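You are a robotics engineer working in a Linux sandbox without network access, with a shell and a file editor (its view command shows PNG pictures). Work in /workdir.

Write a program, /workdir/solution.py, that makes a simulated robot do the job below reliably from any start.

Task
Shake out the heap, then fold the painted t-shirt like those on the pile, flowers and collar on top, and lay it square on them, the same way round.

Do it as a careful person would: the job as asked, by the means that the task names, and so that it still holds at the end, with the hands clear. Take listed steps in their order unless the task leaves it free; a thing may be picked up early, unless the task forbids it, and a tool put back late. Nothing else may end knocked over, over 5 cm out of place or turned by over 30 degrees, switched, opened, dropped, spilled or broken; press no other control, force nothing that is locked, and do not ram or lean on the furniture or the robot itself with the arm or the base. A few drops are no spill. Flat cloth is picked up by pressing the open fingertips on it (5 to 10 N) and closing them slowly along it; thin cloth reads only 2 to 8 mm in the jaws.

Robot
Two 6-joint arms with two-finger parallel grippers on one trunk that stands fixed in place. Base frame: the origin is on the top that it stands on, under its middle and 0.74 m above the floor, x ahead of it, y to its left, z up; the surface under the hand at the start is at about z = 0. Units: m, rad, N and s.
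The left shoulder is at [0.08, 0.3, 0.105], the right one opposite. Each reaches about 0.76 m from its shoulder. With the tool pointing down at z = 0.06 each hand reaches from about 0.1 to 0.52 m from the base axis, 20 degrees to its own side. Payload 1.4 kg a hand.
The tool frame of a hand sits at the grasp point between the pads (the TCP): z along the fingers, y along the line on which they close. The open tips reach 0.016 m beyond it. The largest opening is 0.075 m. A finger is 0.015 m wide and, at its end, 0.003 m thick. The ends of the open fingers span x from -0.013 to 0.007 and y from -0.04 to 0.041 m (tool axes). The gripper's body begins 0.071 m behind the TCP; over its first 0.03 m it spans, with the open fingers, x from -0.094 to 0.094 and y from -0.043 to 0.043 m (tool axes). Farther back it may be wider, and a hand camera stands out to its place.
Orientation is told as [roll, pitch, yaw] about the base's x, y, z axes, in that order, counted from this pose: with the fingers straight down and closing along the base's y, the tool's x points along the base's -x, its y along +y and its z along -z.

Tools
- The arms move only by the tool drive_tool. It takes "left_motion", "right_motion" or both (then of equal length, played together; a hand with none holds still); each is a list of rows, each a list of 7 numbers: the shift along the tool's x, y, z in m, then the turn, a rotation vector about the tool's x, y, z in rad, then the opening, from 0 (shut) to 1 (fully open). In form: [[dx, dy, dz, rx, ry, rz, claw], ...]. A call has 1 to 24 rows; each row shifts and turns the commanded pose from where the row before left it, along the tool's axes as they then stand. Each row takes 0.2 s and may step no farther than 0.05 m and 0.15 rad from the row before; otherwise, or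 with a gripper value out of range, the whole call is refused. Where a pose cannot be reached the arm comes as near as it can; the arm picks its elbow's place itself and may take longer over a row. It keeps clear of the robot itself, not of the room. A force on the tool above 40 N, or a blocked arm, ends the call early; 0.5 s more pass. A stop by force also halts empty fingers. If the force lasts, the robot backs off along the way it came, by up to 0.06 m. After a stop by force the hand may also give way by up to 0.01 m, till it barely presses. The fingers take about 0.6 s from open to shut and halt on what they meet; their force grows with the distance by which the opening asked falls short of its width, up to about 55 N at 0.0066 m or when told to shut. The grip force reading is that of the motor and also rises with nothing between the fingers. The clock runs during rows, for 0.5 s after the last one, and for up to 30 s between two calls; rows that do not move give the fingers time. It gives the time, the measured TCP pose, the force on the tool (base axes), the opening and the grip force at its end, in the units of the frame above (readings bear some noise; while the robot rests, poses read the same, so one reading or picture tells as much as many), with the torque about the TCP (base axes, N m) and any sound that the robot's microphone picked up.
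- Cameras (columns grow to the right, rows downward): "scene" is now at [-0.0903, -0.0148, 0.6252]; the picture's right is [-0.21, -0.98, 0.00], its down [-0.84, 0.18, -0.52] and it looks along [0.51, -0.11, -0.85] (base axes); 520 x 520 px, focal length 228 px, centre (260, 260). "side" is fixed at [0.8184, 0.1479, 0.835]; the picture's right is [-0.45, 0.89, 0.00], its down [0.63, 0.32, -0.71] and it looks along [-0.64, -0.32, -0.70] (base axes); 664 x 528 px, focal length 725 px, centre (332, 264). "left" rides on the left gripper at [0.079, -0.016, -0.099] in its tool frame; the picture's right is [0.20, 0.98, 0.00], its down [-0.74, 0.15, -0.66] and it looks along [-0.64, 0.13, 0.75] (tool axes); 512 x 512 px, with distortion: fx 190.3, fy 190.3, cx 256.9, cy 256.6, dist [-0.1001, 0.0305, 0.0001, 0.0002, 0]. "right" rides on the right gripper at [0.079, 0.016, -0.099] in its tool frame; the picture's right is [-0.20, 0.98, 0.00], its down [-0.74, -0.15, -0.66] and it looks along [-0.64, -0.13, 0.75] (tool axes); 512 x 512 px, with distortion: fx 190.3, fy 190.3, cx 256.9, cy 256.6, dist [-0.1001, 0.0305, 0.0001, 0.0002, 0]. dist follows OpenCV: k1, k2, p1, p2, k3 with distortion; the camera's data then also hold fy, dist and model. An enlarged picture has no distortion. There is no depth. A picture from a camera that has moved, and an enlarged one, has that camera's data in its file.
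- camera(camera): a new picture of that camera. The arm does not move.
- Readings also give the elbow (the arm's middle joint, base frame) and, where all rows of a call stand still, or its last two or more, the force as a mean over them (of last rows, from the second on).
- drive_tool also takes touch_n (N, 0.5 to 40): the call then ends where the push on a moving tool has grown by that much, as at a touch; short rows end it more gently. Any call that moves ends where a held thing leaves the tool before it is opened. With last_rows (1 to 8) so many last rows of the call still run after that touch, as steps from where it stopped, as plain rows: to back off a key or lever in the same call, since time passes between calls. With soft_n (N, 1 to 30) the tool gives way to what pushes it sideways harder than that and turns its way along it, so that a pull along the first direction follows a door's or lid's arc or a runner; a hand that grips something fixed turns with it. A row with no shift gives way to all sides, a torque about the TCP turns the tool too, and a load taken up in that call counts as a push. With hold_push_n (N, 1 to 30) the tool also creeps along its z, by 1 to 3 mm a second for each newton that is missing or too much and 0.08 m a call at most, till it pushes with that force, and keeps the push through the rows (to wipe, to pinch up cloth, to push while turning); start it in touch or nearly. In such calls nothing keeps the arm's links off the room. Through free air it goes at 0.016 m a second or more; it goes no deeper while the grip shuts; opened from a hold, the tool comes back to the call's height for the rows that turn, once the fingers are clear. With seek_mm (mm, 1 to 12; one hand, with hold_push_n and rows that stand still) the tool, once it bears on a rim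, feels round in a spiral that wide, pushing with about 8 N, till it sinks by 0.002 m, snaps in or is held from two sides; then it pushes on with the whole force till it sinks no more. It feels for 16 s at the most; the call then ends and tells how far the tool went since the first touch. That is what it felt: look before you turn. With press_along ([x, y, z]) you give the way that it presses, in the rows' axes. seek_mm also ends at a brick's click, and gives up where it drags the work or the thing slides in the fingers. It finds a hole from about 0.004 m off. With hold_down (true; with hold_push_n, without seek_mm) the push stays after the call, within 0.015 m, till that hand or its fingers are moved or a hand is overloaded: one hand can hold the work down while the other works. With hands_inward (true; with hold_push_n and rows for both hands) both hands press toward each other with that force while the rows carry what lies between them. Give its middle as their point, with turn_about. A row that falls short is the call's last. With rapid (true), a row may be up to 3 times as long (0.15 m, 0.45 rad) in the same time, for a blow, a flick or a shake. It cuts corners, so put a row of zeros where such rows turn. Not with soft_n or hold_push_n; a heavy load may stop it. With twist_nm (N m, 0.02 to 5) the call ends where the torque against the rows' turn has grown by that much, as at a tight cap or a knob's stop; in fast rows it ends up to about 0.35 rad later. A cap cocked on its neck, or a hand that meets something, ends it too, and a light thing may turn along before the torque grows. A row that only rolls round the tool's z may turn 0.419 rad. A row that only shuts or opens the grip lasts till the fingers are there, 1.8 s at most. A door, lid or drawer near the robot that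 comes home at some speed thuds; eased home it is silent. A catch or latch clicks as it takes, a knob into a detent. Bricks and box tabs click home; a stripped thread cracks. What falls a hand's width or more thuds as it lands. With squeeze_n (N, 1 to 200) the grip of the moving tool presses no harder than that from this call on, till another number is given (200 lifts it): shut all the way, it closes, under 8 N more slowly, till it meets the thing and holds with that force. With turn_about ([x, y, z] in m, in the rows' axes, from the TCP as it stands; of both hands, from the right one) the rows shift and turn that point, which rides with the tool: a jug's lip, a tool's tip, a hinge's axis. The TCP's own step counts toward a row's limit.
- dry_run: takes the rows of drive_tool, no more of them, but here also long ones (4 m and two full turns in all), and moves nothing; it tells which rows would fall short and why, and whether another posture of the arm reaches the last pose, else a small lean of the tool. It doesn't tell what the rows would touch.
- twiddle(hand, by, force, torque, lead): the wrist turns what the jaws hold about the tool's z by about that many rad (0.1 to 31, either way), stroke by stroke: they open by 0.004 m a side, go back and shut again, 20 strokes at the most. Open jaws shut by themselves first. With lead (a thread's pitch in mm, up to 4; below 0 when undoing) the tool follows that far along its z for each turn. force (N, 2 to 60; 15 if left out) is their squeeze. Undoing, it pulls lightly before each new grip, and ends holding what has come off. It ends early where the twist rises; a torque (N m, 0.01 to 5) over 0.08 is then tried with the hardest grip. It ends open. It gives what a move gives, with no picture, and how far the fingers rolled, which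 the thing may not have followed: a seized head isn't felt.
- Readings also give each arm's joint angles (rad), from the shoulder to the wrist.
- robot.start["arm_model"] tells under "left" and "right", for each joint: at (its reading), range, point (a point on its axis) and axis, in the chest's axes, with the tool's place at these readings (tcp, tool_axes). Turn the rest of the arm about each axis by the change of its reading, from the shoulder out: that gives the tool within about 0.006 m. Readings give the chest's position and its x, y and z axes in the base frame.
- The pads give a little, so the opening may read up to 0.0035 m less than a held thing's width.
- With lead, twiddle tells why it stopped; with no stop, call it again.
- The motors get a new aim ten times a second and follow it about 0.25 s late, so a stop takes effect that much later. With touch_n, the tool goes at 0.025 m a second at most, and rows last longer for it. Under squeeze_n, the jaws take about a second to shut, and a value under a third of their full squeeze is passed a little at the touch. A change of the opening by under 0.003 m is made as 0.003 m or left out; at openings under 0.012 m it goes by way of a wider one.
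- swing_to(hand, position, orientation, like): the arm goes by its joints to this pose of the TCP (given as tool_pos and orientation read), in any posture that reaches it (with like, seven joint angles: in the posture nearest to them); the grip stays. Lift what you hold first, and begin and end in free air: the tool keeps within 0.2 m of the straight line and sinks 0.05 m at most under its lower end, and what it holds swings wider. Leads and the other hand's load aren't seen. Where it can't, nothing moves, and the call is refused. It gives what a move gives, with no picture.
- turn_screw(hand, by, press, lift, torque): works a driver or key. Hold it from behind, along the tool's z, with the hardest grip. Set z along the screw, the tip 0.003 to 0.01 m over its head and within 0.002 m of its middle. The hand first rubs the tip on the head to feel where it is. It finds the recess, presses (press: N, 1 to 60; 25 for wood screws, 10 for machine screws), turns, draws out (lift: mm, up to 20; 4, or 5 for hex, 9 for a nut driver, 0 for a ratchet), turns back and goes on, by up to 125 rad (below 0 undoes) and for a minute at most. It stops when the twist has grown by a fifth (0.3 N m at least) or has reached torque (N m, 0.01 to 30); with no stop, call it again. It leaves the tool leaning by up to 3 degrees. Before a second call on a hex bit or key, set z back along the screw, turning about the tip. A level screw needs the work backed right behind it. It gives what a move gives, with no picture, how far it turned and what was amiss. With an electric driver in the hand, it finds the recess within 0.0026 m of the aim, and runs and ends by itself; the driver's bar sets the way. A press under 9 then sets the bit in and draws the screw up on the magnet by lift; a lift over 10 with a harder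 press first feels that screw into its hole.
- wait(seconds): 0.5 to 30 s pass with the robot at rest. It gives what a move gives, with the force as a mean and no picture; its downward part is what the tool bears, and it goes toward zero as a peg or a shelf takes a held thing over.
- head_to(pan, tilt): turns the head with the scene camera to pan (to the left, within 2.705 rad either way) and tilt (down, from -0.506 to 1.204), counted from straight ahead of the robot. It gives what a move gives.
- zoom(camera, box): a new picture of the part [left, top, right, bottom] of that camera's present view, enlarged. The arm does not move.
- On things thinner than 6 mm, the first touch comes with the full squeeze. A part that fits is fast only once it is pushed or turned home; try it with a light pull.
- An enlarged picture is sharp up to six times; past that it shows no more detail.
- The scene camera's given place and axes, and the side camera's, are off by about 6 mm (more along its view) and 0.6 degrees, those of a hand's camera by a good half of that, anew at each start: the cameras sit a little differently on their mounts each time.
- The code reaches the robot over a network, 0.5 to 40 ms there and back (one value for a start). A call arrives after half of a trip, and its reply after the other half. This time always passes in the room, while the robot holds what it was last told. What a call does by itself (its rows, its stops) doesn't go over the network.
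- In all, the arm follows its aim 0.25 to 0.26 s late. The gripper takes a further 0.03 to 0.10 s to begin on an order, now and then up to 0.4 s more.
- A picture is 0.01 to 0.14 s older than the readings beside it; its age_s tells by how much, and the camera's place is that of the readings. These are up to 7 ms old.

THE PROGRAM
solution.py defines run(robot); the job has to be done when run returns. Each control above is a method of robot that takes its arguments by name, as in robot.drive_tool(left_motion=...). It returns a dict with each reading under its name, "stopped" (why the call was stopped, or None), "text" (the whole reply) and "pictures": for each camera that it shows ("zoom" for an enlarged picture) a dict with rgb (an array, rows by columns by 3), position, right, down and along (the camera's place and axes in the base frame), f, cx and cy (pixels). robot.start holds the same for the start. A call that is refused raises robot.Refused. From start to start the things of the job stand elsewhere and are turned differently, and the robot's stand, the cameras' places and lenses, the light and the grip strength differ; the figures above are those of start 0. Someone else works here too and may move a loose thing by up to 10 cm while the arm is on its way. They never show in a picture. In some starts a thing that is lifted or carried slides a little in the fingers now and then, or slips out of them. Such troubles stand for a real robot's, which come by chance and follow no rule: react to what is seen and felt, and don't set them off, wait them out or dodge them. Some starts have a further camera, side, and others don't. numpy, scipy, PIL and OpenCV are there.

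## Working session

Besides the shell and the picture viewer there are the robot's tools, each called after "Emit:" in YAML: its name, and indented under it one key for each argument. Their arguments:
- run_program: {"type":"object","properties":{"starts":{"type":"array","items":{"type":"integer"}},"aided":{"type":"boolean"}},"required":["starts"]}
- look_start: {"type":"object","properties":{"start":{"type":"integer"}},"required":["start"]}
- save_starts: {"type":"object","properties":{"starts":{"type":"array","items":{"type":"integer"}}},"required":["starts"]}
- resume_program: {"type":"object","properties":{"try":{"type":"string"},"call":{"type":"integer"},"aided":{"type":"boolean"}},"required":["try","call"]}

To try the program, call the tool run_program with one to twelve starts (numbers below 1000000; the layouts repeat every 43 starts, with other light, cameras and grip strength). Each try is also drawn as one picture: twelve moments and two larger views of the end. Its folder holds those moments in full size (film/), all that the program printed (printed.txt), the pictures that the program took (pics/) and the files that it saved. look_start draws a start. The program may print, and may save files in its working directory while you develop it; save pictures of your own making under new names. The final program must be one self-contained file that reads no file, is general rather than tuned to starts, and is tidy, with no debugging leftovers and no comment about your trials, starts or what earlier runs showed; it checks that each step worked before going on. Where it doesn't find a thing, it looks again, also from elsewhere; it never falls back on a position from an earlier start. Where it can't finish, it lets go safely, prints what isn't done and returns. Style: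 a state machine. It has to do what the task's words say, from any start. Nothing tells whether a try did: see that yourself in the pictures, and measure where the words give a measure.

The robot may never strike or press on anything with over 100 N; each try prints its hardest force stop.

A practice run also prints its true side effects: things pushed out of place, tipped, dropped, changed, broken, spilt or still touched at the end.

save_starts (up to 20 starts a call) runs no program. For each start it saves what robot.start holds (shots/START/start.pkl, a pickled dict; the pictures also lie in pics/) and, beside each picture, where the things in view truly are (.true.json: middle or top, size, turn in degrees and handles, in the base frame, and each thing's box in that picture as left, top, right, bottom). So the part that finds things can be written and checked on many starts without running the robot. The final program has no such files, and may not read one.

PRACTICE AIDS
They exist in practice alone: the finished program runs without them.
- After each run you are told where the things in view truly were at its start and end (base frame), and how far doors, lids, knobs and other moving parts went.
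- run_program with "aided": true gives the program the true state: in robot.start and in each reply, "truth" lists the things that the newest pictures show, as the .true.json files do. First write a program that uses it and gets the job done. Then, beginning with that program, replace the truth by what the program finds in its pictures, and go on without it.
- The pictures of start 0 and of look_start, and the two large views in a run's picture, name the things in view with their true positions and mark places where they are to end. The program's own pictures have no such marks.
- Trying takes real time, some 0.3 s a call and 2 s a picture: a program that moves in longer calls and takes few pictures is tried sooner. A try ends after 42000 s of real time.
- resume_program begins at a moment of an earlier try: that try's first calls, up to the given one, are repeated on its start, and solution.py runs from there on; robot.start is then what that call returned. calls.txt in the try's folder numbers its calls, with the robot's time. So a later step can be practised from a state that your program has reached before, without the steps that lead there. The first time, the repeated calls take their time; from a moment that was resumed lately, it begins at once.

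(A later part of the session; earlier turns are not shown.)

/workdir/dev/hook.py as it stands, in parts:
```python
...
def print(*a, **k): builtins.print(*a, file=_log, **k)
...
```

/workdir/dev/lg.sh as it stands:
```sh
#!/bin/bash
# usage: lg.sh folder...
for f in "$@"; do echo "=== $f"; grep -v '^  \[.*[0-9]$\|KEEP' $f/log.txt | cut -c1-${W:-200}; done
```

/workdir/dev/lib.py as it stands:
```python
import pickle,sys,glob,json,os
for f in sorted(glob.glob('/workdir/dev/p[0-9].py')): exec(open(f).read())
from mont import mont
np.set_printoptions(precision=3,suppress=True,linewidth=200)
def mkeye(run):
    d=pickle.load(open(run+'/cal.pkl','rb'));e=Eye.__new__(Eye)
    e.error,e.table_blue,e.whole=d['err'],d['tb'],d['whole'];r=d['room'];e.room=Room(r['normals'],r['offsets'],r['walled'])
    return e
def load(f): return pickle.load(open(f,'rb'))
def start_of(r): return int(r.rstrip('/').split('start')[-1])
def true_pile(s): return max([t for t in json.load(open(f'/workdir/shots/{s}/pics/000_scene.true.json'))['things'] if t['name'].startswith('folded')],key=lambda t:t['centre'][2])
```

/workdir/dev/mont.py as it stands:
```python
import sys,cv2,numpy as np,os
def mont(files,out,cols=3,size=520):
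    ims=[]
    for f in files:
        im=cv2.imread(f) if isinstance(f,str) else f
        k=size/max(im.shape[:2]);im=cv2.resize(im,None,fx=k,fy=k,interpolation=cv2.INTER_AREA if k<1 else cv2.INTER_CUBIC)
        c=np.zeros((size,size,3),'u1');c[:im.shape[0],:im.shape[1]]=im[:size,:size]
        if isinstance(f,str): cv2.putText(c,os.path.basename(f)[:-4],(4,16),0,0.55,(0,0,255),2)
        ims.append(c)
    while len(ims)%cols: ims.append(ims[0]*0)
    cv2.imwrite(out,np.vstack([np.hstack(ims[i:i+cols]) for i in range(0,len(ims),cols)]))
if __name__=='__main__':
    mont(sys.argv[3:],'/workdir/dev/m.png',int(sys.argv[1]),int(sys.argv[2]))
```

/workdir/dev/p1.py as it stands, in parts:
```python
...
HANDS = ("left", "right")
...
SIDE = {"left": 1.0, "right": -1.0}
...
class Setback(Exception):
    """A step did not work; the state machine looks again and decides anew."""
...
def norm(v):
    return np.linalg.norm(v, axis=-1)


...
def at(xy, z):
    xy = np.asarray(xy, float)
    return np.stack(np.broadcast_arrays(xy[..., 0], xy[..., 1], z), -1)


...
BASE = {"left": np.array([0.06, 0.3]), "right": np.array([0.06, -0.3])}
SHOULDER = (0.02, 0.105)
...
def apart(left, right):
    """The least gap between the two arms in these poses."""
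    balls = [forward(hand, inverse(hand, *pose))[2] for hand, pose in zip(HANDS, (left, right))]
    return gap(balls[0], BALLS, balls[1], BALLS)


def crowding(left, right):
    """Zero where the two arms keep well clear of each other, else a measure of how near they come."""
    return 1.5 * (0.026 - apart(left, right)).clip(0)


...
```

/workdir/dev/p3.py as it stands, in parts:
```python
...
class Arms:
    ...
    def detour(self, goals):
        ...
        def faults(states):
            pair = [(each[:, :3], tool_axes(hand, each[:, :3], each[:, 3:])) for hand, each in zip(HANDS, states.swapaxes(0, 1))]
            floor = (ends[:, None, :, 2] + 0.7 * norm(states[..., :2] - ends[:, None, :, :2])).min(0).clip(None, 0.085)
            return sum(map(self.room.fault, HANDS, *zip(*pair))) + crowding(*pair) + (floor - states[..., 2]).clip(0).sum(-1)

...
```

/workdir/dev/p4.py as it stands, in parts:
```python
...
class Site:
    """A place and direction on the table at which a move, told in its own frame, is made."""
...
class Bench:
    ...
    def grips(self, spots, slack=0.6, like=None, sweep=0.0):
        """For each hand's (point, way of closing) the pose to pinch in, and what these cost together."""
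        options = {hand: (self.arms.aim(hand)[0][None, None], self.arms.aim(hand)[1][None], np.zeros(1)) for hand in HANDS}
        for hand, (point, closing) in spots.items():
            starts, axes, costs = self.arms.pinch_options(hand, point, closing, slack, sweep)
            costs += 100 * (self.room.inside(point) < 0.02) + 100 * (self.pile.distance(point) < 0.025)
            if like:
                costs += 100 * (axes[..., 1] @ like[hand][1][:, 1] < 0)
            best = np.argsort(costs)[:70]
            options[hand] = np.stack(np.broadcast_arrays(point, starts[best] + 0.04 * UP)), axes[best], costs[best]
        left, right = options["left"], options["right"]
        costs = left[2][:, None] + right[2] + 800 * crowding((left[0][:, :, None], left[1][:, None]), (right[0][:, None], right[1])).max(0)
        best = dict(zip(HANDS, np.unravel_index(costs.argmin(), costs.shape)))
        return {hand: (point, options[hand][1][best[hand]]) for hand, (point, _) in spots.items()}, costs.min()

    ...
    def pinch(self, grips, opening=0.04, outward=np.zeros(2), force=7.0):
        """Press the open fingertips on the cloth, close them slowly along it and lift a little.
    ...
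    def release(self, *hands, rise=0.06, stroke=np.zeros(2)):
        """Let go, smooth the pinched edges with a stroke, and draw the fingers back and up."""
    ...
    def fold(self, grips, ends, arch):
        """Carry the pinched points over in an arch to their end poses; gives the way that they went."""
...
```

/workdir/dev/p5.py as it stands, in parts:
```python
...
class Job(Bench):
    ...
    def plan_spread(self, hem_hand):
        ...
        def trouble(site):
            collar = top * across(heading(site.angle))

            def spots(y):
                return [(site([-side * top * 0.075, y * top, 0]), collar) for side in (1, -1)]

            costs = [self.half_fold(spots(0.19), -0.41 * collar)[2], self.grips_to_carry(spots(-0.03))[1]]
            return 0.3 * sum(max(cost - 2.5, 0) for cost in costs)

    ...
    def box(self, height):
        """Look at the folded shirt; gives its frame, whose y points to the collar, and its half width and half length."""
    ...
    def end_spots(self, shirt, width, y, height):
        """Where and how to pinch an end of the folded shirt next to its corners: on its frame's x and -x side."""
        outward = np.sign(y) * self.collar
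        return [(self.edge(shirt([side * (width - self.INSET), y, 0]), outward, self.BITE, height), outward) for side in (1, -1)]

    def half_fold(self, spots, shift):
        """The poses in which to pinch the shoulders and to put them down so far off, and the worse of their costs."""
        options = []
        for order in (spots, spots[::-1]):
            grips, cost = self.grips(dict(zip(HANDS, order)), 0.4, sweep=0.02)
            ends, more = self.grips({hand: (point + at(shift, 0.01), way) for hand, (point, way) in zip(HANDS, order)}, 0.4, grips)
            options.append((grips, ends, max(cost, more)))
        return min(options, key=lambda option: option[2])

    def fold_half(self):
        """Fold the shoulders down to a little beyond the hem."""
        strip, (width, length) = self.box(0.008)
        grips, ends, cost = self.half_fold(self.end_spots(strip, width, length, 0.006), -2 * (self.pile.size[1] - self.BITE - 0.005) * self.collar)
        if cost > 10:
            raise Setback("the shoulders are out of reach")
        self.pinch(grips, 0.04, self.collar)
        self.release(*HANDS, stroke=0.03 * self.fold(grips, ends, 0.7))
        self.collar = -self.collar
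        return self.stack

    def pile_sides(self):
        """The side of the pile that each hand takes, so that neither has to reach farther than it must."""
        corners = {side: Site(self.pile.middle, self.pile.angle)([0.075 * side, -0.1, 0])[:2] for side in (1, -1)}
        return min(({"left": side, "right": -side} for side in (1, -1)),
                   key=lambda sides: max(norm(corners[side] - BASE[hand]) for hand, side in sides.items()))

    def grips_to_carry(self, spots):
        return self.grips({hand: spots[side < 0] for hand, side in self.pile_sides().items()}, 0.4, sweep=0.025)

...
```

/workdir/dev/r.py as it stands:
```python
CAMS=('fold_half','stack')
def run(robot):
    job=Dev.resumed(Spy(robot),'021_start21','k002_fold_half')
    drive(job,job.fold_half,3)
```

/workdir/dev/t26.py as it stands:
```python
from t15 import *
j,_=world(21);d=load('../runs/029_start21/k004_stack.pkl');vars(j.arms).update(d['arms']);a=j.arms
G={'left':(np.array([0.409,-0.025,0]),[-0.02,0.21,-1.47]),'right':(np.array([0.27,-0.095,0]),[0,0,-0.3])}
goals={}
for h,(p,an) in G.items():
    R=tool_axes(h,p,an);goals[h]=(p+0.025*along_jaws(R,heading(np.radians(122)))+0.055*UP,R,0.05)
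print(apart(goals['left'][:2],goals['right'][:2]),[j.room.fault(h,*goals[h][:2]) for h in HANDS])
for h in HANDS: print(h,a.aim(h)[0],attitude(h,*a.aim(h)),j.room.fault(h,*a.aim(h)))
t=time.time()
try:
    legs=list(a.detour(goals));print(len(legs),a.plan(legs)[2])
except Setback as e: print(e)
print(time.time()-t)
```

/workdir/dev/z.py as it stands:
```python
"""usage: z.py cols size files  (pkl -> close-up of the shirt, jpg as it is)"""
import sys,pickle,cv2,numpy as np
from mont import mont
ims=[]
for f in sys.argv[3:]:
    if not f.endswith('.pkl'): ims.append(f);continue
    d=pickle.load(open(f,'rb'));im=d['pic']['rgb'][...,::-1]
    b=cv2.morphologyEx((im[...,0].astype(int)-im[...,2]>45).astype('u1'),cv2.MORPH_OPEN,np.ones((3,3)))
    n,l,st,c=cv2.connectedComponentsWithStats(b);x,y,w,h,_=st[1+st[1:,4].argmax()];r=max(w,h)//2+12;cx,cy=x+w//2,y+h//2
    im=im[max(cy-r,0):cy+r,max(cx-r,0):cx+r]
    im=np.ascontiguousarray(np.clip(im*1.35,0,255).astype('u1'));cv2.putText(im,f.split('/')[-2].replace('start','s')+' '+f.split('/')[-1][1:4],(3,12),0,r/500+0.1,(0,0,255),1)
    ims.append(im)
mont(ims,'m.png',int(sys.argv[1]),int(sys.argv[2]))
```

```bash
cd /workdir/dev; python3 - <<'EOF'
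import re
s=open('p3.py').read()
s=s.replace("""            floor = (ends[:, None, :, 2] + 0.7 * norm(states[..., :2] - ends[:, None, :, :2])).min(0).clip(None, 0.085)
""","""            floor = (ends[:, None, :, 2] + 0.4 * (norm(states[..., :2] - ends[:, None, :, :2]) - 0.03).clip(0)).min(0).clip(None, 0.07)
""")
open('p3.py','w').write(s)
s=open('p4.py').read()
s=s.replace("""        costs = left[2][:, None] + right[2] + 800 * crowding((left[0][:, :, None], left[1][:, None]), (right[0][:, None], right[1])).max(0)
""","""        gaps = apart((left[0][:, :, None], left[1][:, None]), (right[0][:, None], right[1])).min(0)
        costs = left[2][:, None] + right[2] + 1200 * (0.026 - gaps).clip(0) + 12 * (0.05 - gaps).clip(0)
""")
open('p4.py','w').write(s)
s=open('p5.py').read()
a=s.index('    def half_fold(');b=s.index('    def pile_sides(')
s=s[:a]+'''    def half_fold(self, spots, shift):
        """The poses in which to pinch the hem and to put it down so far off, and the worse of their costs."""
        options = []
        for order in (spots, spots[::-1]):
            grips, cost = self.grips(dict(zip(HANDS, order)), 0.2, sweep=0.02)
            ends, more = self.grips({hand: (point + at(shift, 0.012), way) for hand, (point, way) in zip(HANDS, order)}, 0.3, grips)
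            options.append((grips, ends, max(cost, more)))
        return min(options, key=lambda option: option[2])

    def fold_half(self):
        """Fold the hem up to a little short of the shoulders."""
        strip, (width, length) = self.box(0.008)
        shift = 2 * (2 * length - self.pile.size[1] - self.BITE + 0.008)
        grips, ends, cost = self.half_fold(self.end_spots(strip, width, -length, 0.005), shift * self.collar)
        if cost > 10:
            raise Setback("the hem is out of reach")
        self.pinch(grips, 0.04, -self.collar)
        self.release(*HANDS, stroke=0.03 * self.fold(grips, ends, 0.7))
        return self.stack

'''+s[b:]
s=s.replace("self.grips({hand: spots[side < 0] for hand, side in self.pile_sides().items()}, 0.4, sweep=0.025)","self.grips({hand: spots[side > 0] for hand, side in self.pile_sides().items()}, 0.2, sweep=0.025)")
s=s.replace("costs = [self.half_fold(spots(0.19), -0.41 * collar)[2], self.grips_to_carry(spots(-0.03))[1]]","costs = [self.half_fold(spots(-0.195), 0.37 * collar)[2], self.grips_to_carry(spots(0.0))[1]]")
open('p5.py','w').write(s)
EOF
./mk.sh e3.py r.py; python3 t26.py; python3 fr.py 023_start21/k004_stack | grep -v '^  \[' | cut -c1-400 | head -20
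```

```text
built
0.031072122487286316 [np.float64(0.0), np.float64(0.0)]
left [0.358 0.33  0.156] [ 0.323  0.001 -0.002] 0.0
right [ 0.584 -0.195  0.161] [ 0.79  -0.002 -0.004] 0.0
2 0.0
0.14993810653686523
STATE fold_half call 153 t 0 wall 2
TRUTH [[0.24, 0.192, 0.03], [0.17, 0.172, 0.005], [0.199, 0.099, 0.005], [0.273, 0.117, 0.005]] [0.177, 0.183, 0.002] 0.26 0.054
LOOK fold_half  area 0.041 pile [0.623 0.218] 184
KEEP k001_fold_half 154
BOX [0.247 0.111] 32.0 [0.203 0.209]
PINCH {'left': (array([0.354, 0.09 ]), array([-0.12,  0.29, -1.16])), 'right': (array([ 0.225, -0.005]), array([0.28, 0.15, 0.48]))}
KEEP k002_cams 
KEEP k003_cams 
STATE stack call 164 t 12.0 wall 3
TRUTH [[0.24, 0.192, 0.03], [0.17, 0.172, 0.005], [0.199, 0.099, 0.005], [0.273, 0.117, 0.005]] [0.177, 0.183, 0.002] 0.26 0.054
LOOK stack  area 0.041 pile [0.623 0.218] 184
KEEP k004_stack 166
BOX [0.244 0.11 ] 32.0 [0.201 0.207]
CARRY 0.7514724092608305 15.634636790292369 0.0 [[[0.0, 0.3, -1.4], [0.2, 0.3, -1.4], [0.5, 0.3, -1.4], [0.6, 0.6, -1.4], [0.8, 0.6, -1.4], [1.0, 0.6, -1.4], [1.2, 0.3, -1.8], [1.2, 0.6, -1.8], [1.2, 0.6, -1.4], [1.4, 0.9, -1.4], [1.4, 0.9, -1.4]], [[0.3, 0.2, 0.6], [0.5, -0.0, 0.9], [0.5, -0.0, 0.9], [0.5, -0.0, 0.9], [0.6, -0.3, 0.9], [0.8, -0.3, 0.9], [1.0, -0.3, 0.9], [1.0, -0.3, 1.3], [1.2, -
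PINCH {'left': (array([0.349, 0.09 ]), array([-0.12,  0.29, -1.17])), 'right': (array([ 0.223, -0.003]), array([0.28, 0.15, 0.49]))}
KEEP k005_cams 
KEEP k006_carry 
KEEP k007_cams 
STATE inspect call 180 t 33.4 wall 4
FINAL {'name': 'painted t-shirt', 'centre': [0.24, 0.097, 0.016], 'corners': [[0.264, 0.221, 0.04], [0.112, 0.135, 0.01], [0.212, -0.033, 0.016], [0.363, 0.074, 0.022]], 'top_z': 0.054, 'own_corners': [[0.24, 0.192, 0.03], [0.17, 0.172, 0.005], [0.199, 0.099, 0.005], [0.273, 0.117, 0.005]], 'lies_open': 0.26, 'neck': [0.177, 0.183, 0.002]} 
```

Emit:
resume_program:
  try: "021_start21"
  call: 153
  aided: true

```text
start 21: the program ran to its end; ended at 297 s after 29 calls; force stops 0; side effects: none; picture: runs/030_start21/film.png
truly, at the start (base frame, m): painted t-shirt middle [0.194, 0.111, 0.028], its own corners (two of the hem, then the upper outer ends) [[0.147, 0.065, 0.002], [0.237, 0.048, 0.002], [0.276, 0.061, 0.001], [0.1, 0.112, 0.001]], the middle of its top edge [0.26, 0.188, 0.002], 20% lying open; folded blue t-shirt middle [0.613, 0.212, 0.031], turned -176.0 degrees; folded blue t-shirt middle [0.619, 0.207, 0.01], turned -178.0 degrees
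truly, at the end (base frame, m): painted t-shirt middle [0.611, 0.183, 0.05], its own corners (two of the hem, then the upper outer ends) [[0.724, 0.112, 0.03], [0.559, 0.092, 0.023], [0.523, 0.091, 0.003], [0.665, 0.165, 0.046]], the middle of its top edge [0.613, 0.07, 0.043], 35% lying open; folded blue t-shirt middle [0.617, 0.208, 0.031], turned -176.0 degrees; folded blue t-shirt middle [0.623, 0.204, 0.01], turned -179.0 degrees; teal painted ornament middle [0.522, -0.405, 0.59], turned 180.0 degrees; pink painted ornament middle [0.412, -0.405, 0.56], turned -110.0 degrees
```

```bash
cd /workdir/dev; W=330 ./lg.sh ../runs/030_start21; ls ../runs/030_start21; python3 z.py 3 420 ../runs/030_start21/k00[1-9]*.jpg
```

```text
=== ../runs/030_start21
STATE fold_half call 153 t 0 wall 2
TRUTH [[0.423, -0.141, 0.01], [0.368, -0.19, 0.016], [0.199, 0.101, 0.005], [0.272, 0.114, 0.005]] [0.177, 0.182, 0.002] 0.53 0.044
LOOK fold_half  area 0.081 pile [0.623 0.218] 184
BOX [0.297 0.012] 28.0 [0.199 0.423]
PINCH {'left': (array([ 0.45 , -0.111]), array([0.66, 0.55, 0.59])), 'right': (array([ 0.315, -0.185]), array([ 0.1 , -0.03, -0.24]))}
STATE stack call 164 t 270.0 wall 189
TRUTH [[0.207, 0.207, 0.01], [0.151, 0.183, 0.006], [0.199, 0.1, 0.005], [0.272, 0.12, 0.005]] [0.175, 0.183, 0.002] 0.27 0.052
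LOOK stack  area 0.041 pile [0.623 0.218] 184
BOX [0.238 0.12 ] 37.0 [0.203 0.206]
CARRY 0.7156067276295859 16.652851363117076 0.0 [[[0.0, 0.6, -1.4], [0.3, 0.6, -1.4], [0.6, 0.6, -1.4], [0.6, 0.6, -1.4], [0.8, 0.6, -1.4], [1.0, 0.6, -1.4], [1.2, 0.3, -1.8], [1.4, 0.6, -1.4], [1.2, 0.6, -1.4], [1.4, 0.9, -1.4], [1.4, 0.9, -1.4]], [[0.3, 0.2, 0.5], [0.3, 0.2, 0.6], [0.5, -0.0, 0.9], [0.5, -0.0, 0.9], [0.6, -0.3
PINCH {'left': (array([0.349, 0.104]), array([-0.14,  0.39, -1.21])), 'right': (array([0.226, 0.006]), array([0.29, 0.13, 0.41]))}
STATE inspect call 180 t 295.1 wall 380
FINAL {'name': 'painted t-shirt', 'centre': [0.611, 0.183, 0.05], 'corners': [[0.529, 0.293, 0.049], [0.461, 0.111, 0.011], [0.719, 0.105, 0.066], [0.706, 0.296, 0.068]], 'top_z': 0.091, 'own_corners': [[0.724, 0.112, 0.03], [0.559, 0.092, 0.023], [0.523, 0.091, 0.003], [0.665, 0.165, 0.046]], 'lies_open': 0.35, 'neck': [0.613, 
  own [array([-0.093,  0.113,  0.03 ]), array([0.073, 0.121, 0.023]), array([0.109, 0.119, 0.003]), array([-0.038,  0.056,  0.046]), array([0.021, 0.147, 0.043])]
cal.pkl
calls.txt
film
film.png
k001_fold_half.jpg
k001_fold_half.pkl
k002_cams.jpg
k003_cams.jpg
k004_stack.jpg
k004_stack.pkl
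k005_cams.jpg
k006_carry.jpg
k007_cams.jpg
k008_inspect.jpg
k008_inspect.pkl
log.txt
pics
printed.txt
solution.py
```

View /workdir/dev/m.png

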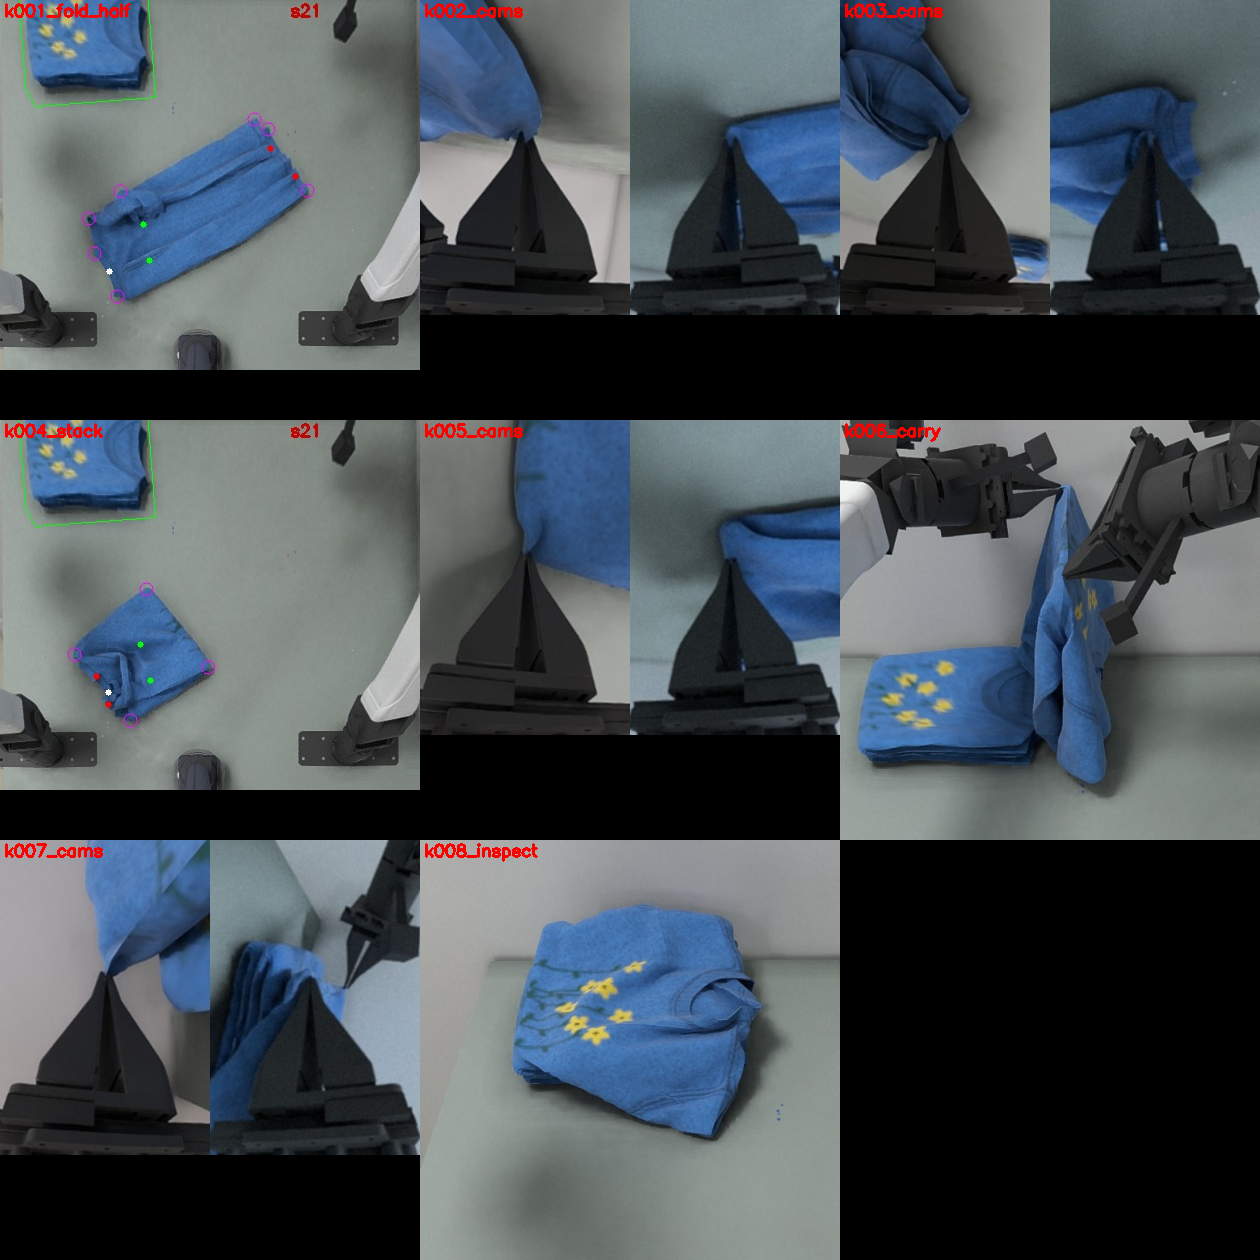

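```bash
cd /workdir/dev; cat > t28.py <<'EOF'
exec(open('lib.py').read())
for s in range(33):
    t=true_pile(s);S=Site(np.array(t['centre'][:2]),np.radians(t['yaw']))
    best=min((max(norm(S([0.075*sd*SIDE[h],-0.105,0])[:2]-BASE[h]) for h in HANDS),sd) for sd in(1,-1))
    lim=SHOULDER[0]+np.sqrt(0.757**2-(0.25-0.105)**2)
    sd=best[1]
    print(s,np.round(t['centre'][:2],3),round(t['yaw']),'left side',sd,'short %.3f'%(best[0]-lim),{h[0]:[round(float(norm(S([0.075*sd*SIDE[h],y,0])[:2]-BASE[h])),2) for y in(-0.105,0.1)] for h in HANDS}, t.get('size'))
EOF
python3 t28.py; W=300 ./lg.sh ../runs/026_start21; grep '^  \[' ../runs/026_start21/log.txt | tail -12 | cut -c1-220
```

```text
0 [ 0.589 -0.306] 146 left side 1 short -0.053 {'l': [0.71, 0.77], 'r': [0.65, 0.55]} [0.189, 0.229, 0.021]
1 [ 0.513 -0.234] 154 left side 1 short -0.170 {'l': [0.59, 0.68], 'r': [0.58, 0.48]} [0.189, 0.229, 0.021]
2 [0.542 0.139] 162 left side -1 short -0.047 {'l': [0.59, 0.59], 'r': [0.72, 0.53]} [0.189, 0.229, 0.021]
3 [0.558 0.186] 147 left side -1 short 0.025 {'l': [0.62, 0.56], 'r': [0.79, 0.58]} [0.189, 0.229, 0.021]
4 [0.537 0.2  ] -168 left side -1 short -0.063 {'l': [0.53, 0.6], 'r': [0.7, 0.57]} [0.189, 0.229, 0.021]
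5 [0.59  0.162] -172 left side -1 short -0.054 {'l': [0.59, 0.66], 'r': [0.71, 0.59]} [0.189, 0.229, 0.021]
6 [0.52  0.153] -153 left side -1 short -0.145 {'l': [0.48, 0.61], 'r': [0.62, 0.55]} [0.189, 0.229, 0.021]
7 [ 0.487 -0.223] 110 left side 1 short -0.112 {'l': [0.65, 0.58], 'r': [0.55, 0.36]} [0.189, 0.229, 0.021]
8 [0.56  0.184] -155 left side -1 short -0.092 {'l': [0.52, 0.63], 'r': [0.67, 0.6]} [0.189, 0.229, 0.021]
9 [0.496 0.227] 166 left side -1 short -0.008 {'l': [0.53, 0.52], 'r': [0.75, 0.56]} [0.189, 0.229, 0.021]
10 [0.519 0.132] -150 left side -1 short -0.169 {'l': [0.47, 0.61], 'r': [0.59, 0.54]} [0.189, 0.229, 0.021]
11 [0.38  0.403] -131 left side -1 short -0.022 {'l': [0.37, 0.45], 'r': [0.74, 0.68]} [0.189, 0.229, 0.021]
12 [0.568 0.194] -147 left side -1 short -0.097 {'l': [0.51, 0.64], 'r': [0.67, 0.62]} [0.189, 0.229, 0.021]
13 [0.378 0.366] -151 left side -1 short -0.014 {'l': [0.39, 0.43], 'r': [0.75, 0.62]} [0.189, 0.229, 0.021]
14 [0.561 0.135] -172 left side -1 short -0.093 {'l': [0.56, 0.64], 'r': [0.67, 0.55]} [0.189, 0.229, 0.021]
15 [ 0.512 -0.183] 121 left side 1 short -0.141 {'l': [0.62, 0.57], 'r': [0.59, 0.4]} [0.189, 0.229, 0.021]
16 [ 0.535 -0.264] 153 left side 1 short -0.132 {'l': [0.63, 0.72], 'r': [0.6, 0.5]} [0.189, 0.229, 0.021]
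17 [ 0.49  -0.306] 134 left side 1 short -0.103 {'l': [0.66, 0.69], 'r': [0.56, 0.43]} [0.189, 0.229, 0.021]
18 [ 0.604 -0.247] 135 left side 1 short -0.059 {'l': [0.7, 0.7], 'r': [0.68, 0.53]} [0.189, 0.229, 0.021]
19 [ 0.511 -0.262] 145 left side 1 short -0.139 {'l': [0.62, 0.69], 'r': [0.58, 0.46]} [0.189, 0.229, 0.021]
20 [ 0.506 -0.16 ] 131 left side 1 short -0.169 {'l': [0.58, 0.57], 'r': [0.59, 0.42]} [0.189, 0.229, 0.021]
21 [0.613 0.212] -176 left side -1 short 0.009 {'l': [0.62, 0.66], 'r': [0.77, 0.63]} [0.189, 0.229, 0.021]
22 [0.578 0.167] 159 left side -1 short 0.003 {'l': [0.63, 0.61], 'r': [0.77, 0.57]} [0.189, 0.229, 0.021]
23 [ 0.534 -0.173] 129 left side 1 short -0.145 {'l': [0.62, 0.59], 'r': [0.62, 0.44]} [0.189, 0.229, 0.021]
24 [0.544 0.156] -167 left side -1 short -0.097 {'l': [0.53, 0.62], 'r': [0.67, 0.55]} [0.189, 0.229, 0.021]
25 [0.564 0.126] -161 left side -1 short -0.123 {'l': [0.54, 0.65], 'r': [0.64, 0.56]} [0.189, 0.229, 0.021]
26 [0.549 0.212] 178 left side -1 short -0.016 {'l': [0.57, 0.59], 'r': [0.75, 0.58]} [0.189, 0.229, 0.021]
27 [0.559 0.175] -165 left side -1 short -0.078 {'l': [0.54, 0.63], 'r': [0.69, 0.58]} [0.189, 0.229, 0.021]
28 [0.52  0.212] -173 left side -1 short -0.051 {'l': [0.52, 0.57], 'r': [0.71, 0.57]} [0.189, 0.229, 0.021]
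29 [0.548 0.177] 161 left side -1 short -0.012 {'l': [0.6, 0.58], 'r': [0.75, 0.56]} [0.189, 0.229, 0.021]
30 [0.509 0.221] -160 left side -1 short -0.077 {'l': [0.49, 0.57], 'r': [0.69, 0.58]} [0.189, 0.229, 0.021]
31 [0.524 0.187] 147 left side -1 short 0.005 {'l': [0.59, 0.53], 'r': [0.77, 0.56]} [0.189, 0.229, 0.021]
32 [ 0.612 -0.22 ] 126 left side 1 short -0.049 {'l': [0.71, 0.67], 'r': [0.69, 0.52]} [0.189, 0.229, 0.021]
=== ../runs/026_start21
STATE stack call 166 t 0 wall 2
TRUTH [[0.24, 0.192, 0.03], [0.17, 0.172, 0.005], [0.199, 0.099, 0.005], [0.273, 0.117, 0.005]] [0.177, 0.183, 0.002] 0.26 0.054
LOOK stack  area 0.041 pile [0.623 0.218] 184
BOX [0.244 0.11 ] 32.0 [0.201 0.207]
CARRY 0.812735880898773 12.707899502290298 0.004087256873857232 [[[0.0, -0.1, -1.5], [-0.0, -0.1, -1.6], [0.2, -0.0, -1.8], [0.5, 0.3, -1.8], [0.6, 0.3, -1.8], [0.8, 0.6, -1.8], [0.9, 0.6, -1.8], [1.2, 0.6, -1.8], [1.2, 0.6, -1.8], [1.0, 0.6, -1.8], [0.9, 0.3, -1.4], [0.9, 0.3, -1.4]], [[0.2, 0.0, 0
PINCH {'left': (array([0.28 , 0.201]), array([ 0.01, -0.1 , -1.5 ])), 'right': (array([0.14, 0.13]), array([0.21, 0.03, 0.13]))}
  [169 drive_tool wall 12 dt 1.6 t 274.7] L [0.2557, 0.2068, 0.0233] F[-0.8, 1.5, 6.6] w 0.0496 R [0.1265, 0.1386, 0.0302] F[-0.3, -1.8, 5.6] w 0.0507 !! ["right hand out of reach, approached as far as the arm can: row 5 (row 5: the arm would meet the robot's body; short by 0.011 m and 0.052 rad)"]
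  [170 drive_tool wall 15 dt 1.2 t 275.9] L [0.2578, 0.2052, 0.0223] F[-2.2, 3.0, 9.4] w 0.0422 R [0.128, 0.1381, 0.0303] F[-0.6, 0.6, 7.2] w 0.0425 !! ["right hand out of reach, approached as far as the arm can: row 1 (row 1: the arm would meet the robot's body; short by 0.005 m and 0.0 rad)"]
STATE inspect call 180 t 290.6 wall 230
FINAL {'name': 'painted t-shirt', 'centre': [0.636, 0.182, 0.058], 'corners': [[0.557, 0.259, 0.055], [0.536, 0.103, 0.045], [0.716, 0.061, 0.03], [0.735, 0.251, 0.057]], 'top_z': 0.086, 'own_corners': [[0.671, 0.074, 0.055], [0.595, 0.087, 0.058], [0.591, 0.168, 0.07], [0.667, 0.178, 0.077]], 'lies
  own [array([-0.038,  0.147,  0.055]), array([0.037, 0.129, 0.058]), array([0.035, 0.048, 0.07 ]), array([-0.041,  0.043,  0.077]), array([0.013, 0.119, 0.06 ])]
  [168 drive_tool wall 4 dt 273.1 t 273.1] L [0.2582, 0.209, 0.0773] F[2.6, -0.6, 2.1] w 0.0496 R [0.1271, 0.1389, 0.0691] F[-1.5, -6.9, -3.0] w 0.0507
  [169 drive_tool wall 12 dt 1.6 t 274.7] L [0.2557, 0.2068, 0.0233] F[-0.8, 1.5, 6.6] w 0.0496 R [0.1265, 0.1386, 0.0302] F[-0.3, -1.8, 5.6] w 0.0507 !! ["right hand out of reach, approached as far as the arm can: row 5
  [170 drive_tool wall 15 dt 1.2 t 275.9] L [0.2578, 0.2052, 0.0223] F[-2.2, 3.0, 9.4] w 0.0422 R [0.128, 0.1381, 0.0303] F[-0.6, 0.6, 7.2] w 0.0425 !! ["right hand out of reach, approached as far as the arm can: row 1 (
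  [171 drive_tool wall 20 dt 1.5 t 277.4] L [0.2698, 0.198, 0.03] F[-1.6, 0.9, 0.6] w 0.0044 R [0.1402, 0.1309, 0.0311] F[-0.5, 2.9, 2.9] w 0.0033
  [174 drive_tool wall 60 dt 5.4 t 282.8] L [0.5549, 0.2339, 0.2551] F[2.2, 1.2, 1.4] w 0.0044 R [0.4147, 0.1833, 0.2453] F[-4.5, -3.4, -2.9] w 0.0033
  [175 drive_tool wall 24 dt 2.1 t 284.9] L [0.6813, 0.3089, 0.2537] F[-6.0, -1.8, -2.8] w 0.0044 R [0.5382, 0.279, 0.2346] F[-6.6, -8.8, -1.8] w 0.0033
  [177 drive_tool wall 50 dt 3.4 t 288.3] L [0.6957, 0.1574, 0.0714] F[-9.3, 0.6, 1.6] w 0.0044 R [0.5549, 0.1222, 0.0625] F[6.3, 4.4, 0.7] w 0.0033
  [180 drive_tool wall 34 dt 2.3 t 290.6] L [0.6978, 0.1113, 0.107] F[-6.5, 1.1, -2.1] w 0.0303 R [0.5567, 0.077, 0.1046] F[4.2, 2.2, -2.7] w 0.03
  [181 drive_tool wall 7 dt 2.2 t 292.8] L [0.3573, 0.3253, 0.1625] F[2.8, -0.2, 1.6] w 0.0303 R [0.5726, -0.2016, 0.1641] F[-5.7, -0.8, -2.1] w 0.03
```

```bash
cd /workdir/dev; ls ../runs/026_start21; python3 z.py 3 420 ../runs/026_start21/k0*.jpg
```

```text
cal.pkl
calls.txt
film
film.png
k001_stack.jpg
k001_stack.pkl
k002_cams.jpg
k003_carry.jpg
k004_cams.jpg
k005_inspect.jpg
k005_inspect.pkl
log.txt
pics
printed.txt
solution.py
```

View /workdir/dev/m.png

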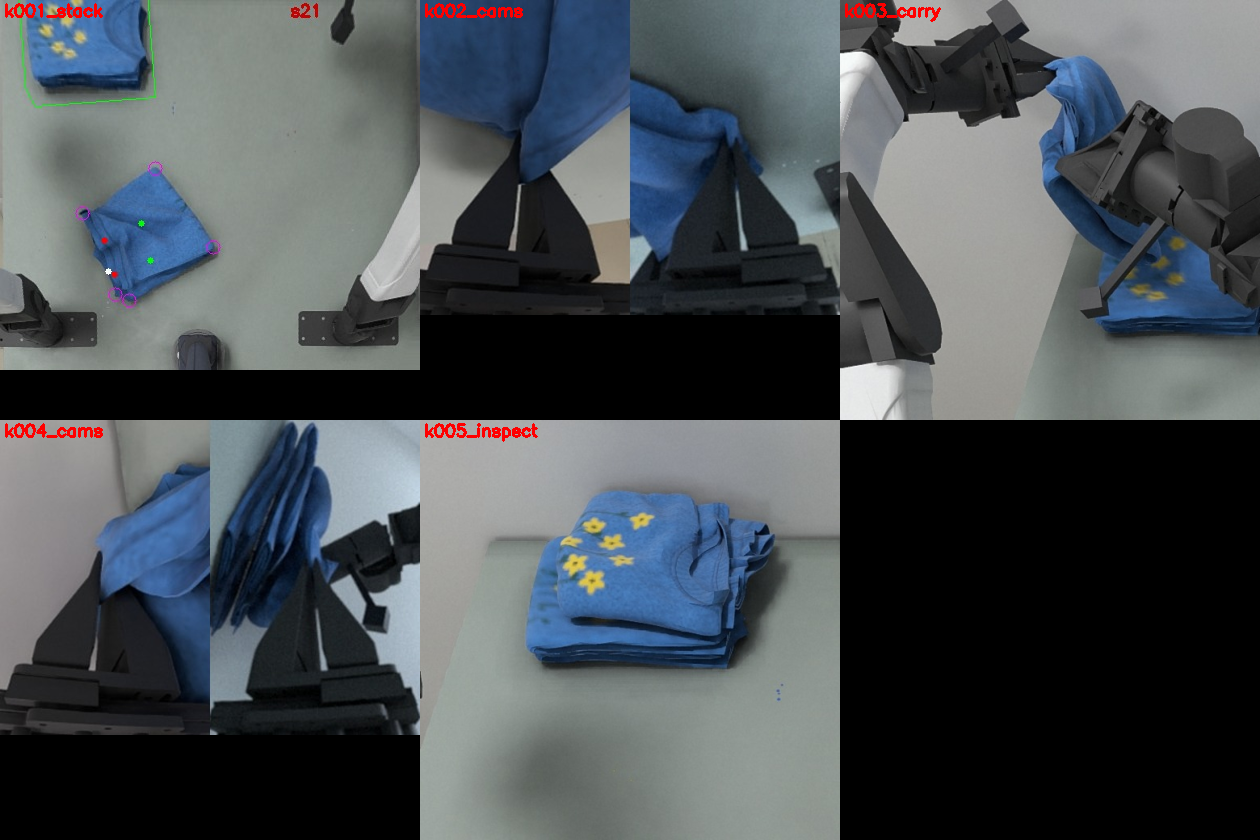

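```bash
cd /workdir/dev; for r in 017 018 019 020 021; do ls ../runs/${r}_start21/ | grep jpg | tr '\n' ' '; echo; W=170 ./lg.sh ../runs/${r}_start21 | grep -v TRUTH; done; python3 z.py 3 420 ../runs/017_start21/k003_judge.pkl ../runs/018_start21/k00[2-9]*.pkl ../runs/019_start21/k00[2-9]*.pkl ../runs/020_start21/k00[3-9]*.pkl ../runs/021_start21/k00[2]*.pkl
```

```text
k001_judge.jpg k002_hang.jpg k003_judge.jpg k004_fold_half.jpg k005_stack.jpg k006_judge.jpg 
=== ../runs/017_start21
STATE judge call 120 t 0 wall 3
LOOK judge 3.8 area 0.086 pile [0.623 0.218] 184
STATE spread call 121 t 0 wall 5
SITE ['right', 'left'] [0.285 0.   ] 30.0 0.01 cpu 0.35
PINCH {'right': (array([ 0.432, -0.186]), array([ 0.  , -0.  ,  0.73])), 'left': (array([0.337, 0.162]), array([ 0.  , -0.  ,  0.92]))}
STATE judge call 132 t 209.8 wall 184
LOOK judge 3.7 area 0.11 pile [0.623 0.218] 184
STATE fold_side call 134 t 211.2 wall 186
PINCH {'left': (array([0.417, 0.218]), array([ 0. , -0. , -0.6])), 'right': (array([ 0.512, -0.078]), array([0.25, 0.2 , 0.66]))}
STATE fold_half call 140 t 222.6 wall 276
LOOK fold_half  area 0.072 pile [0.623 0.218] 184
BOX [0.285 0.004] 37.0 [0.186 0.421]
PINCH {'left': (array([ 0.456, -0.116]), array([0.55, 0.51, 0.67])), 'right': (array([ 0.352, -0.194]), array([ 0.2 , -0.06, -0.29]))}
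  faults [0.009] {'left': array([0.23, 0.18, 0.03]), 'right': array([0.13, 0.11, 0.03])}
STATE stack call 148 t 238.0 wall 391
LOOK stack  area 0.038 pile [0.623 0.218] 184
BOX [0.23  0.089] 39.0 [0.182 0.222]
PINCH {'left': (array([0.295, 0.009]), array([-0.01, -0.84, -1.58]))}
  [153 drive_tool wall 29 dt 2.8 t 247.3] L [0.2902, 0.0083, 0.0182] F[-0.8, 3.7, 0.6] w 0.007 !! ['stopped in row 6 (left hand): the held thing left the tool; the comman
  faults [0.358] {'left': array([0.63, 0.08, 0.32])}
SETBACK the arms have no clear way
STATE recover call 155 t 249.5 wall 460
STATE judge call 156 t 251.1 wall 470
LOOK judge  area 0.038 pile [0.623 0.218] 184
k001_stack.jpg k002_carry.jpg k003_inspect.jpg 
=== ../runs/018_start21
STATE stack call 150 t 0 wall 4
LOOK stack  area 0.038 pile [0.623 0.218] 184
BOX [0.23  0.089] 39.0 [0.183 0.223]
PINCH {'left': (array([0.295, 0.008]), array([ 0.  , -0.42, -1.57]))}
STATE inspect call 159 t 263.0 wall 139
FINAL {'name': 'painted t-shirt', 'centre': [0.619, 0.21, 0.062], 'corners': [[0.689, 0.308, 0.047], [0.533, 0.288, 0.057], [0.554, 0.089, 0.045], [0.697, 0.111, 0.056]],
  own [array([-0.021,  0.104,  0.047]), array([0.069, 0.126, 0.05 ]), array([0.022, 0.056, 0.065]), array([0.033, 0.039, 0.051]), array([-0.01 ,  0.109,  0.064])]
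k001_judge.jpg k002_cam_left.jpg k003_cam_right.jpg k004_fold_side.jpg 
=== ../runs/019_start21
STATE judge call 134 t 0 wall 4
LOOK judge 3.6 area 0.11 pile [0.623 0.218] 184
STATE fold_side call 135 t 0 wall 6
COST 0.3978275827499427 0.21125293315004445
PINCH {'left': (array([0.417, 0.218]), array([ 0. , -0. , -0.6])), 'right': (array([ 0.517, -0.072]), array([0.19, 0.25, 0.9 ]))}
LOOK fold_side  area 0.068 pile [0.623 0.218] 184
k001_judge.jpg k002_cam_left.jpg k003_fold_side.jpg 
=== ../runs/020_start21
STATE judge call 134 t 0 wall 3
LOOK judge 3.6 area 0.11 pile [0.623 0.218] 184
STATE fold_side call 135 t 0 wall 6
COST 0.12079136207276113 0.020460080020938822
PINCH {'left': (array([0.424, 0.214]), array([ 0.  , -0.  ,  0.93]))}
LOOK fold_side  area 0.104 pile [0.623 0.218] 184
COST 0.38799735074660546 0.05912453283880047
PINCH {'left': (array([0.323, 0.22 ]), array([ 0.  , -0.  ,  0.51])), 'right': (array([ 0.517, -0.074]), array([0.19, 0.25, 0.89]))}
  [148 drive_tool wall 10 dt 1.3 t 236.1] L [0.3218, 0.2124, 0.0409] F[-0.6, -0.2, -0.4] w 0.0 R [0.5147, -0.0805, 0.0394] F[-2.8, 0.0, -0.7] w 0.0022 !! ['stopped in row
SETBACK stopped in row 3 (left hand): the held thing left the tool; the commanded pose is now the measured one
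k001_fold_side.jpg k002_fold_half.jpg k003_stack.jpg k004_carry.jpg k005_inspect.jpg 
=== ../runs/021_start21
STATE fold_side call 144 t 0 wall 2
LOOK fold_side  area 0.104 pile [0.623 0.218] 184
BOX [0.317 0.023] 32.0 [0.262 0.421]
PINCH {'left': (array([0.324, 0.187]), array([ 0.  , -0.  ,  0.61])), 'right': (array([ 0.515, -0.076]), array([ 0.06,  0.2 , -1.85]))}
STATE fold_half call 151 t 244.3 wall 105
LOOK fold_half  area 0.081 pile [0.623 0.218] 184
BOX [0.296 0.012] 28.0 [0.198 0.423]
PINCH {'left': (array([ 0.452, -0.122]), array([0.48, 0.42, 0.67])), 'right': (array([ 0.327, -0.2  ]), array([0.1 , 0.02, 0.21]))}
  faults [0.007, 0.007, 0.009] {'left': array([0.29, 0.18, 0.03]), 'right': array([0.16, 0.11, 0.03])}
STATE stack call 159 t 260.3 wall 190
  faults [0.005, 0.005, 0.02, 0.022, 0.035, 0.013] {'left': array([0.36, 0.33, 0.16]), 'right': array([ 0.58, -0.2 ,  0.16])}
LOOK stack  area 0.043 pile [0.623 0.218] 184
BOX [0.251 0.096] 28.0 [0.197 0.222]
PINCH {'left': (array([0.299, 0.005]), array([ 0.14, -0.61, -1.33]))}
STATE inspect call 169 t 281.1 wall 305
FINAL {'name': 'painted t-shirt', 'centre': [0.626, 0.196, 0.062], 'corners': [[0.693, 0.289, 0.057], [0.533, 0.262, 0.061], [0.546, 0.094, 0.037], [0.741, 0.111, 0.05]],
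  own [array([0.022, 0.022, 0.043]), array([0.04 , 0.081, 0.043]), array([0.072, 0.12 , 0.031]), array([-0.102,  0.103,  0.02 ]), array([-0.012,  0.087,  0.043])]
```

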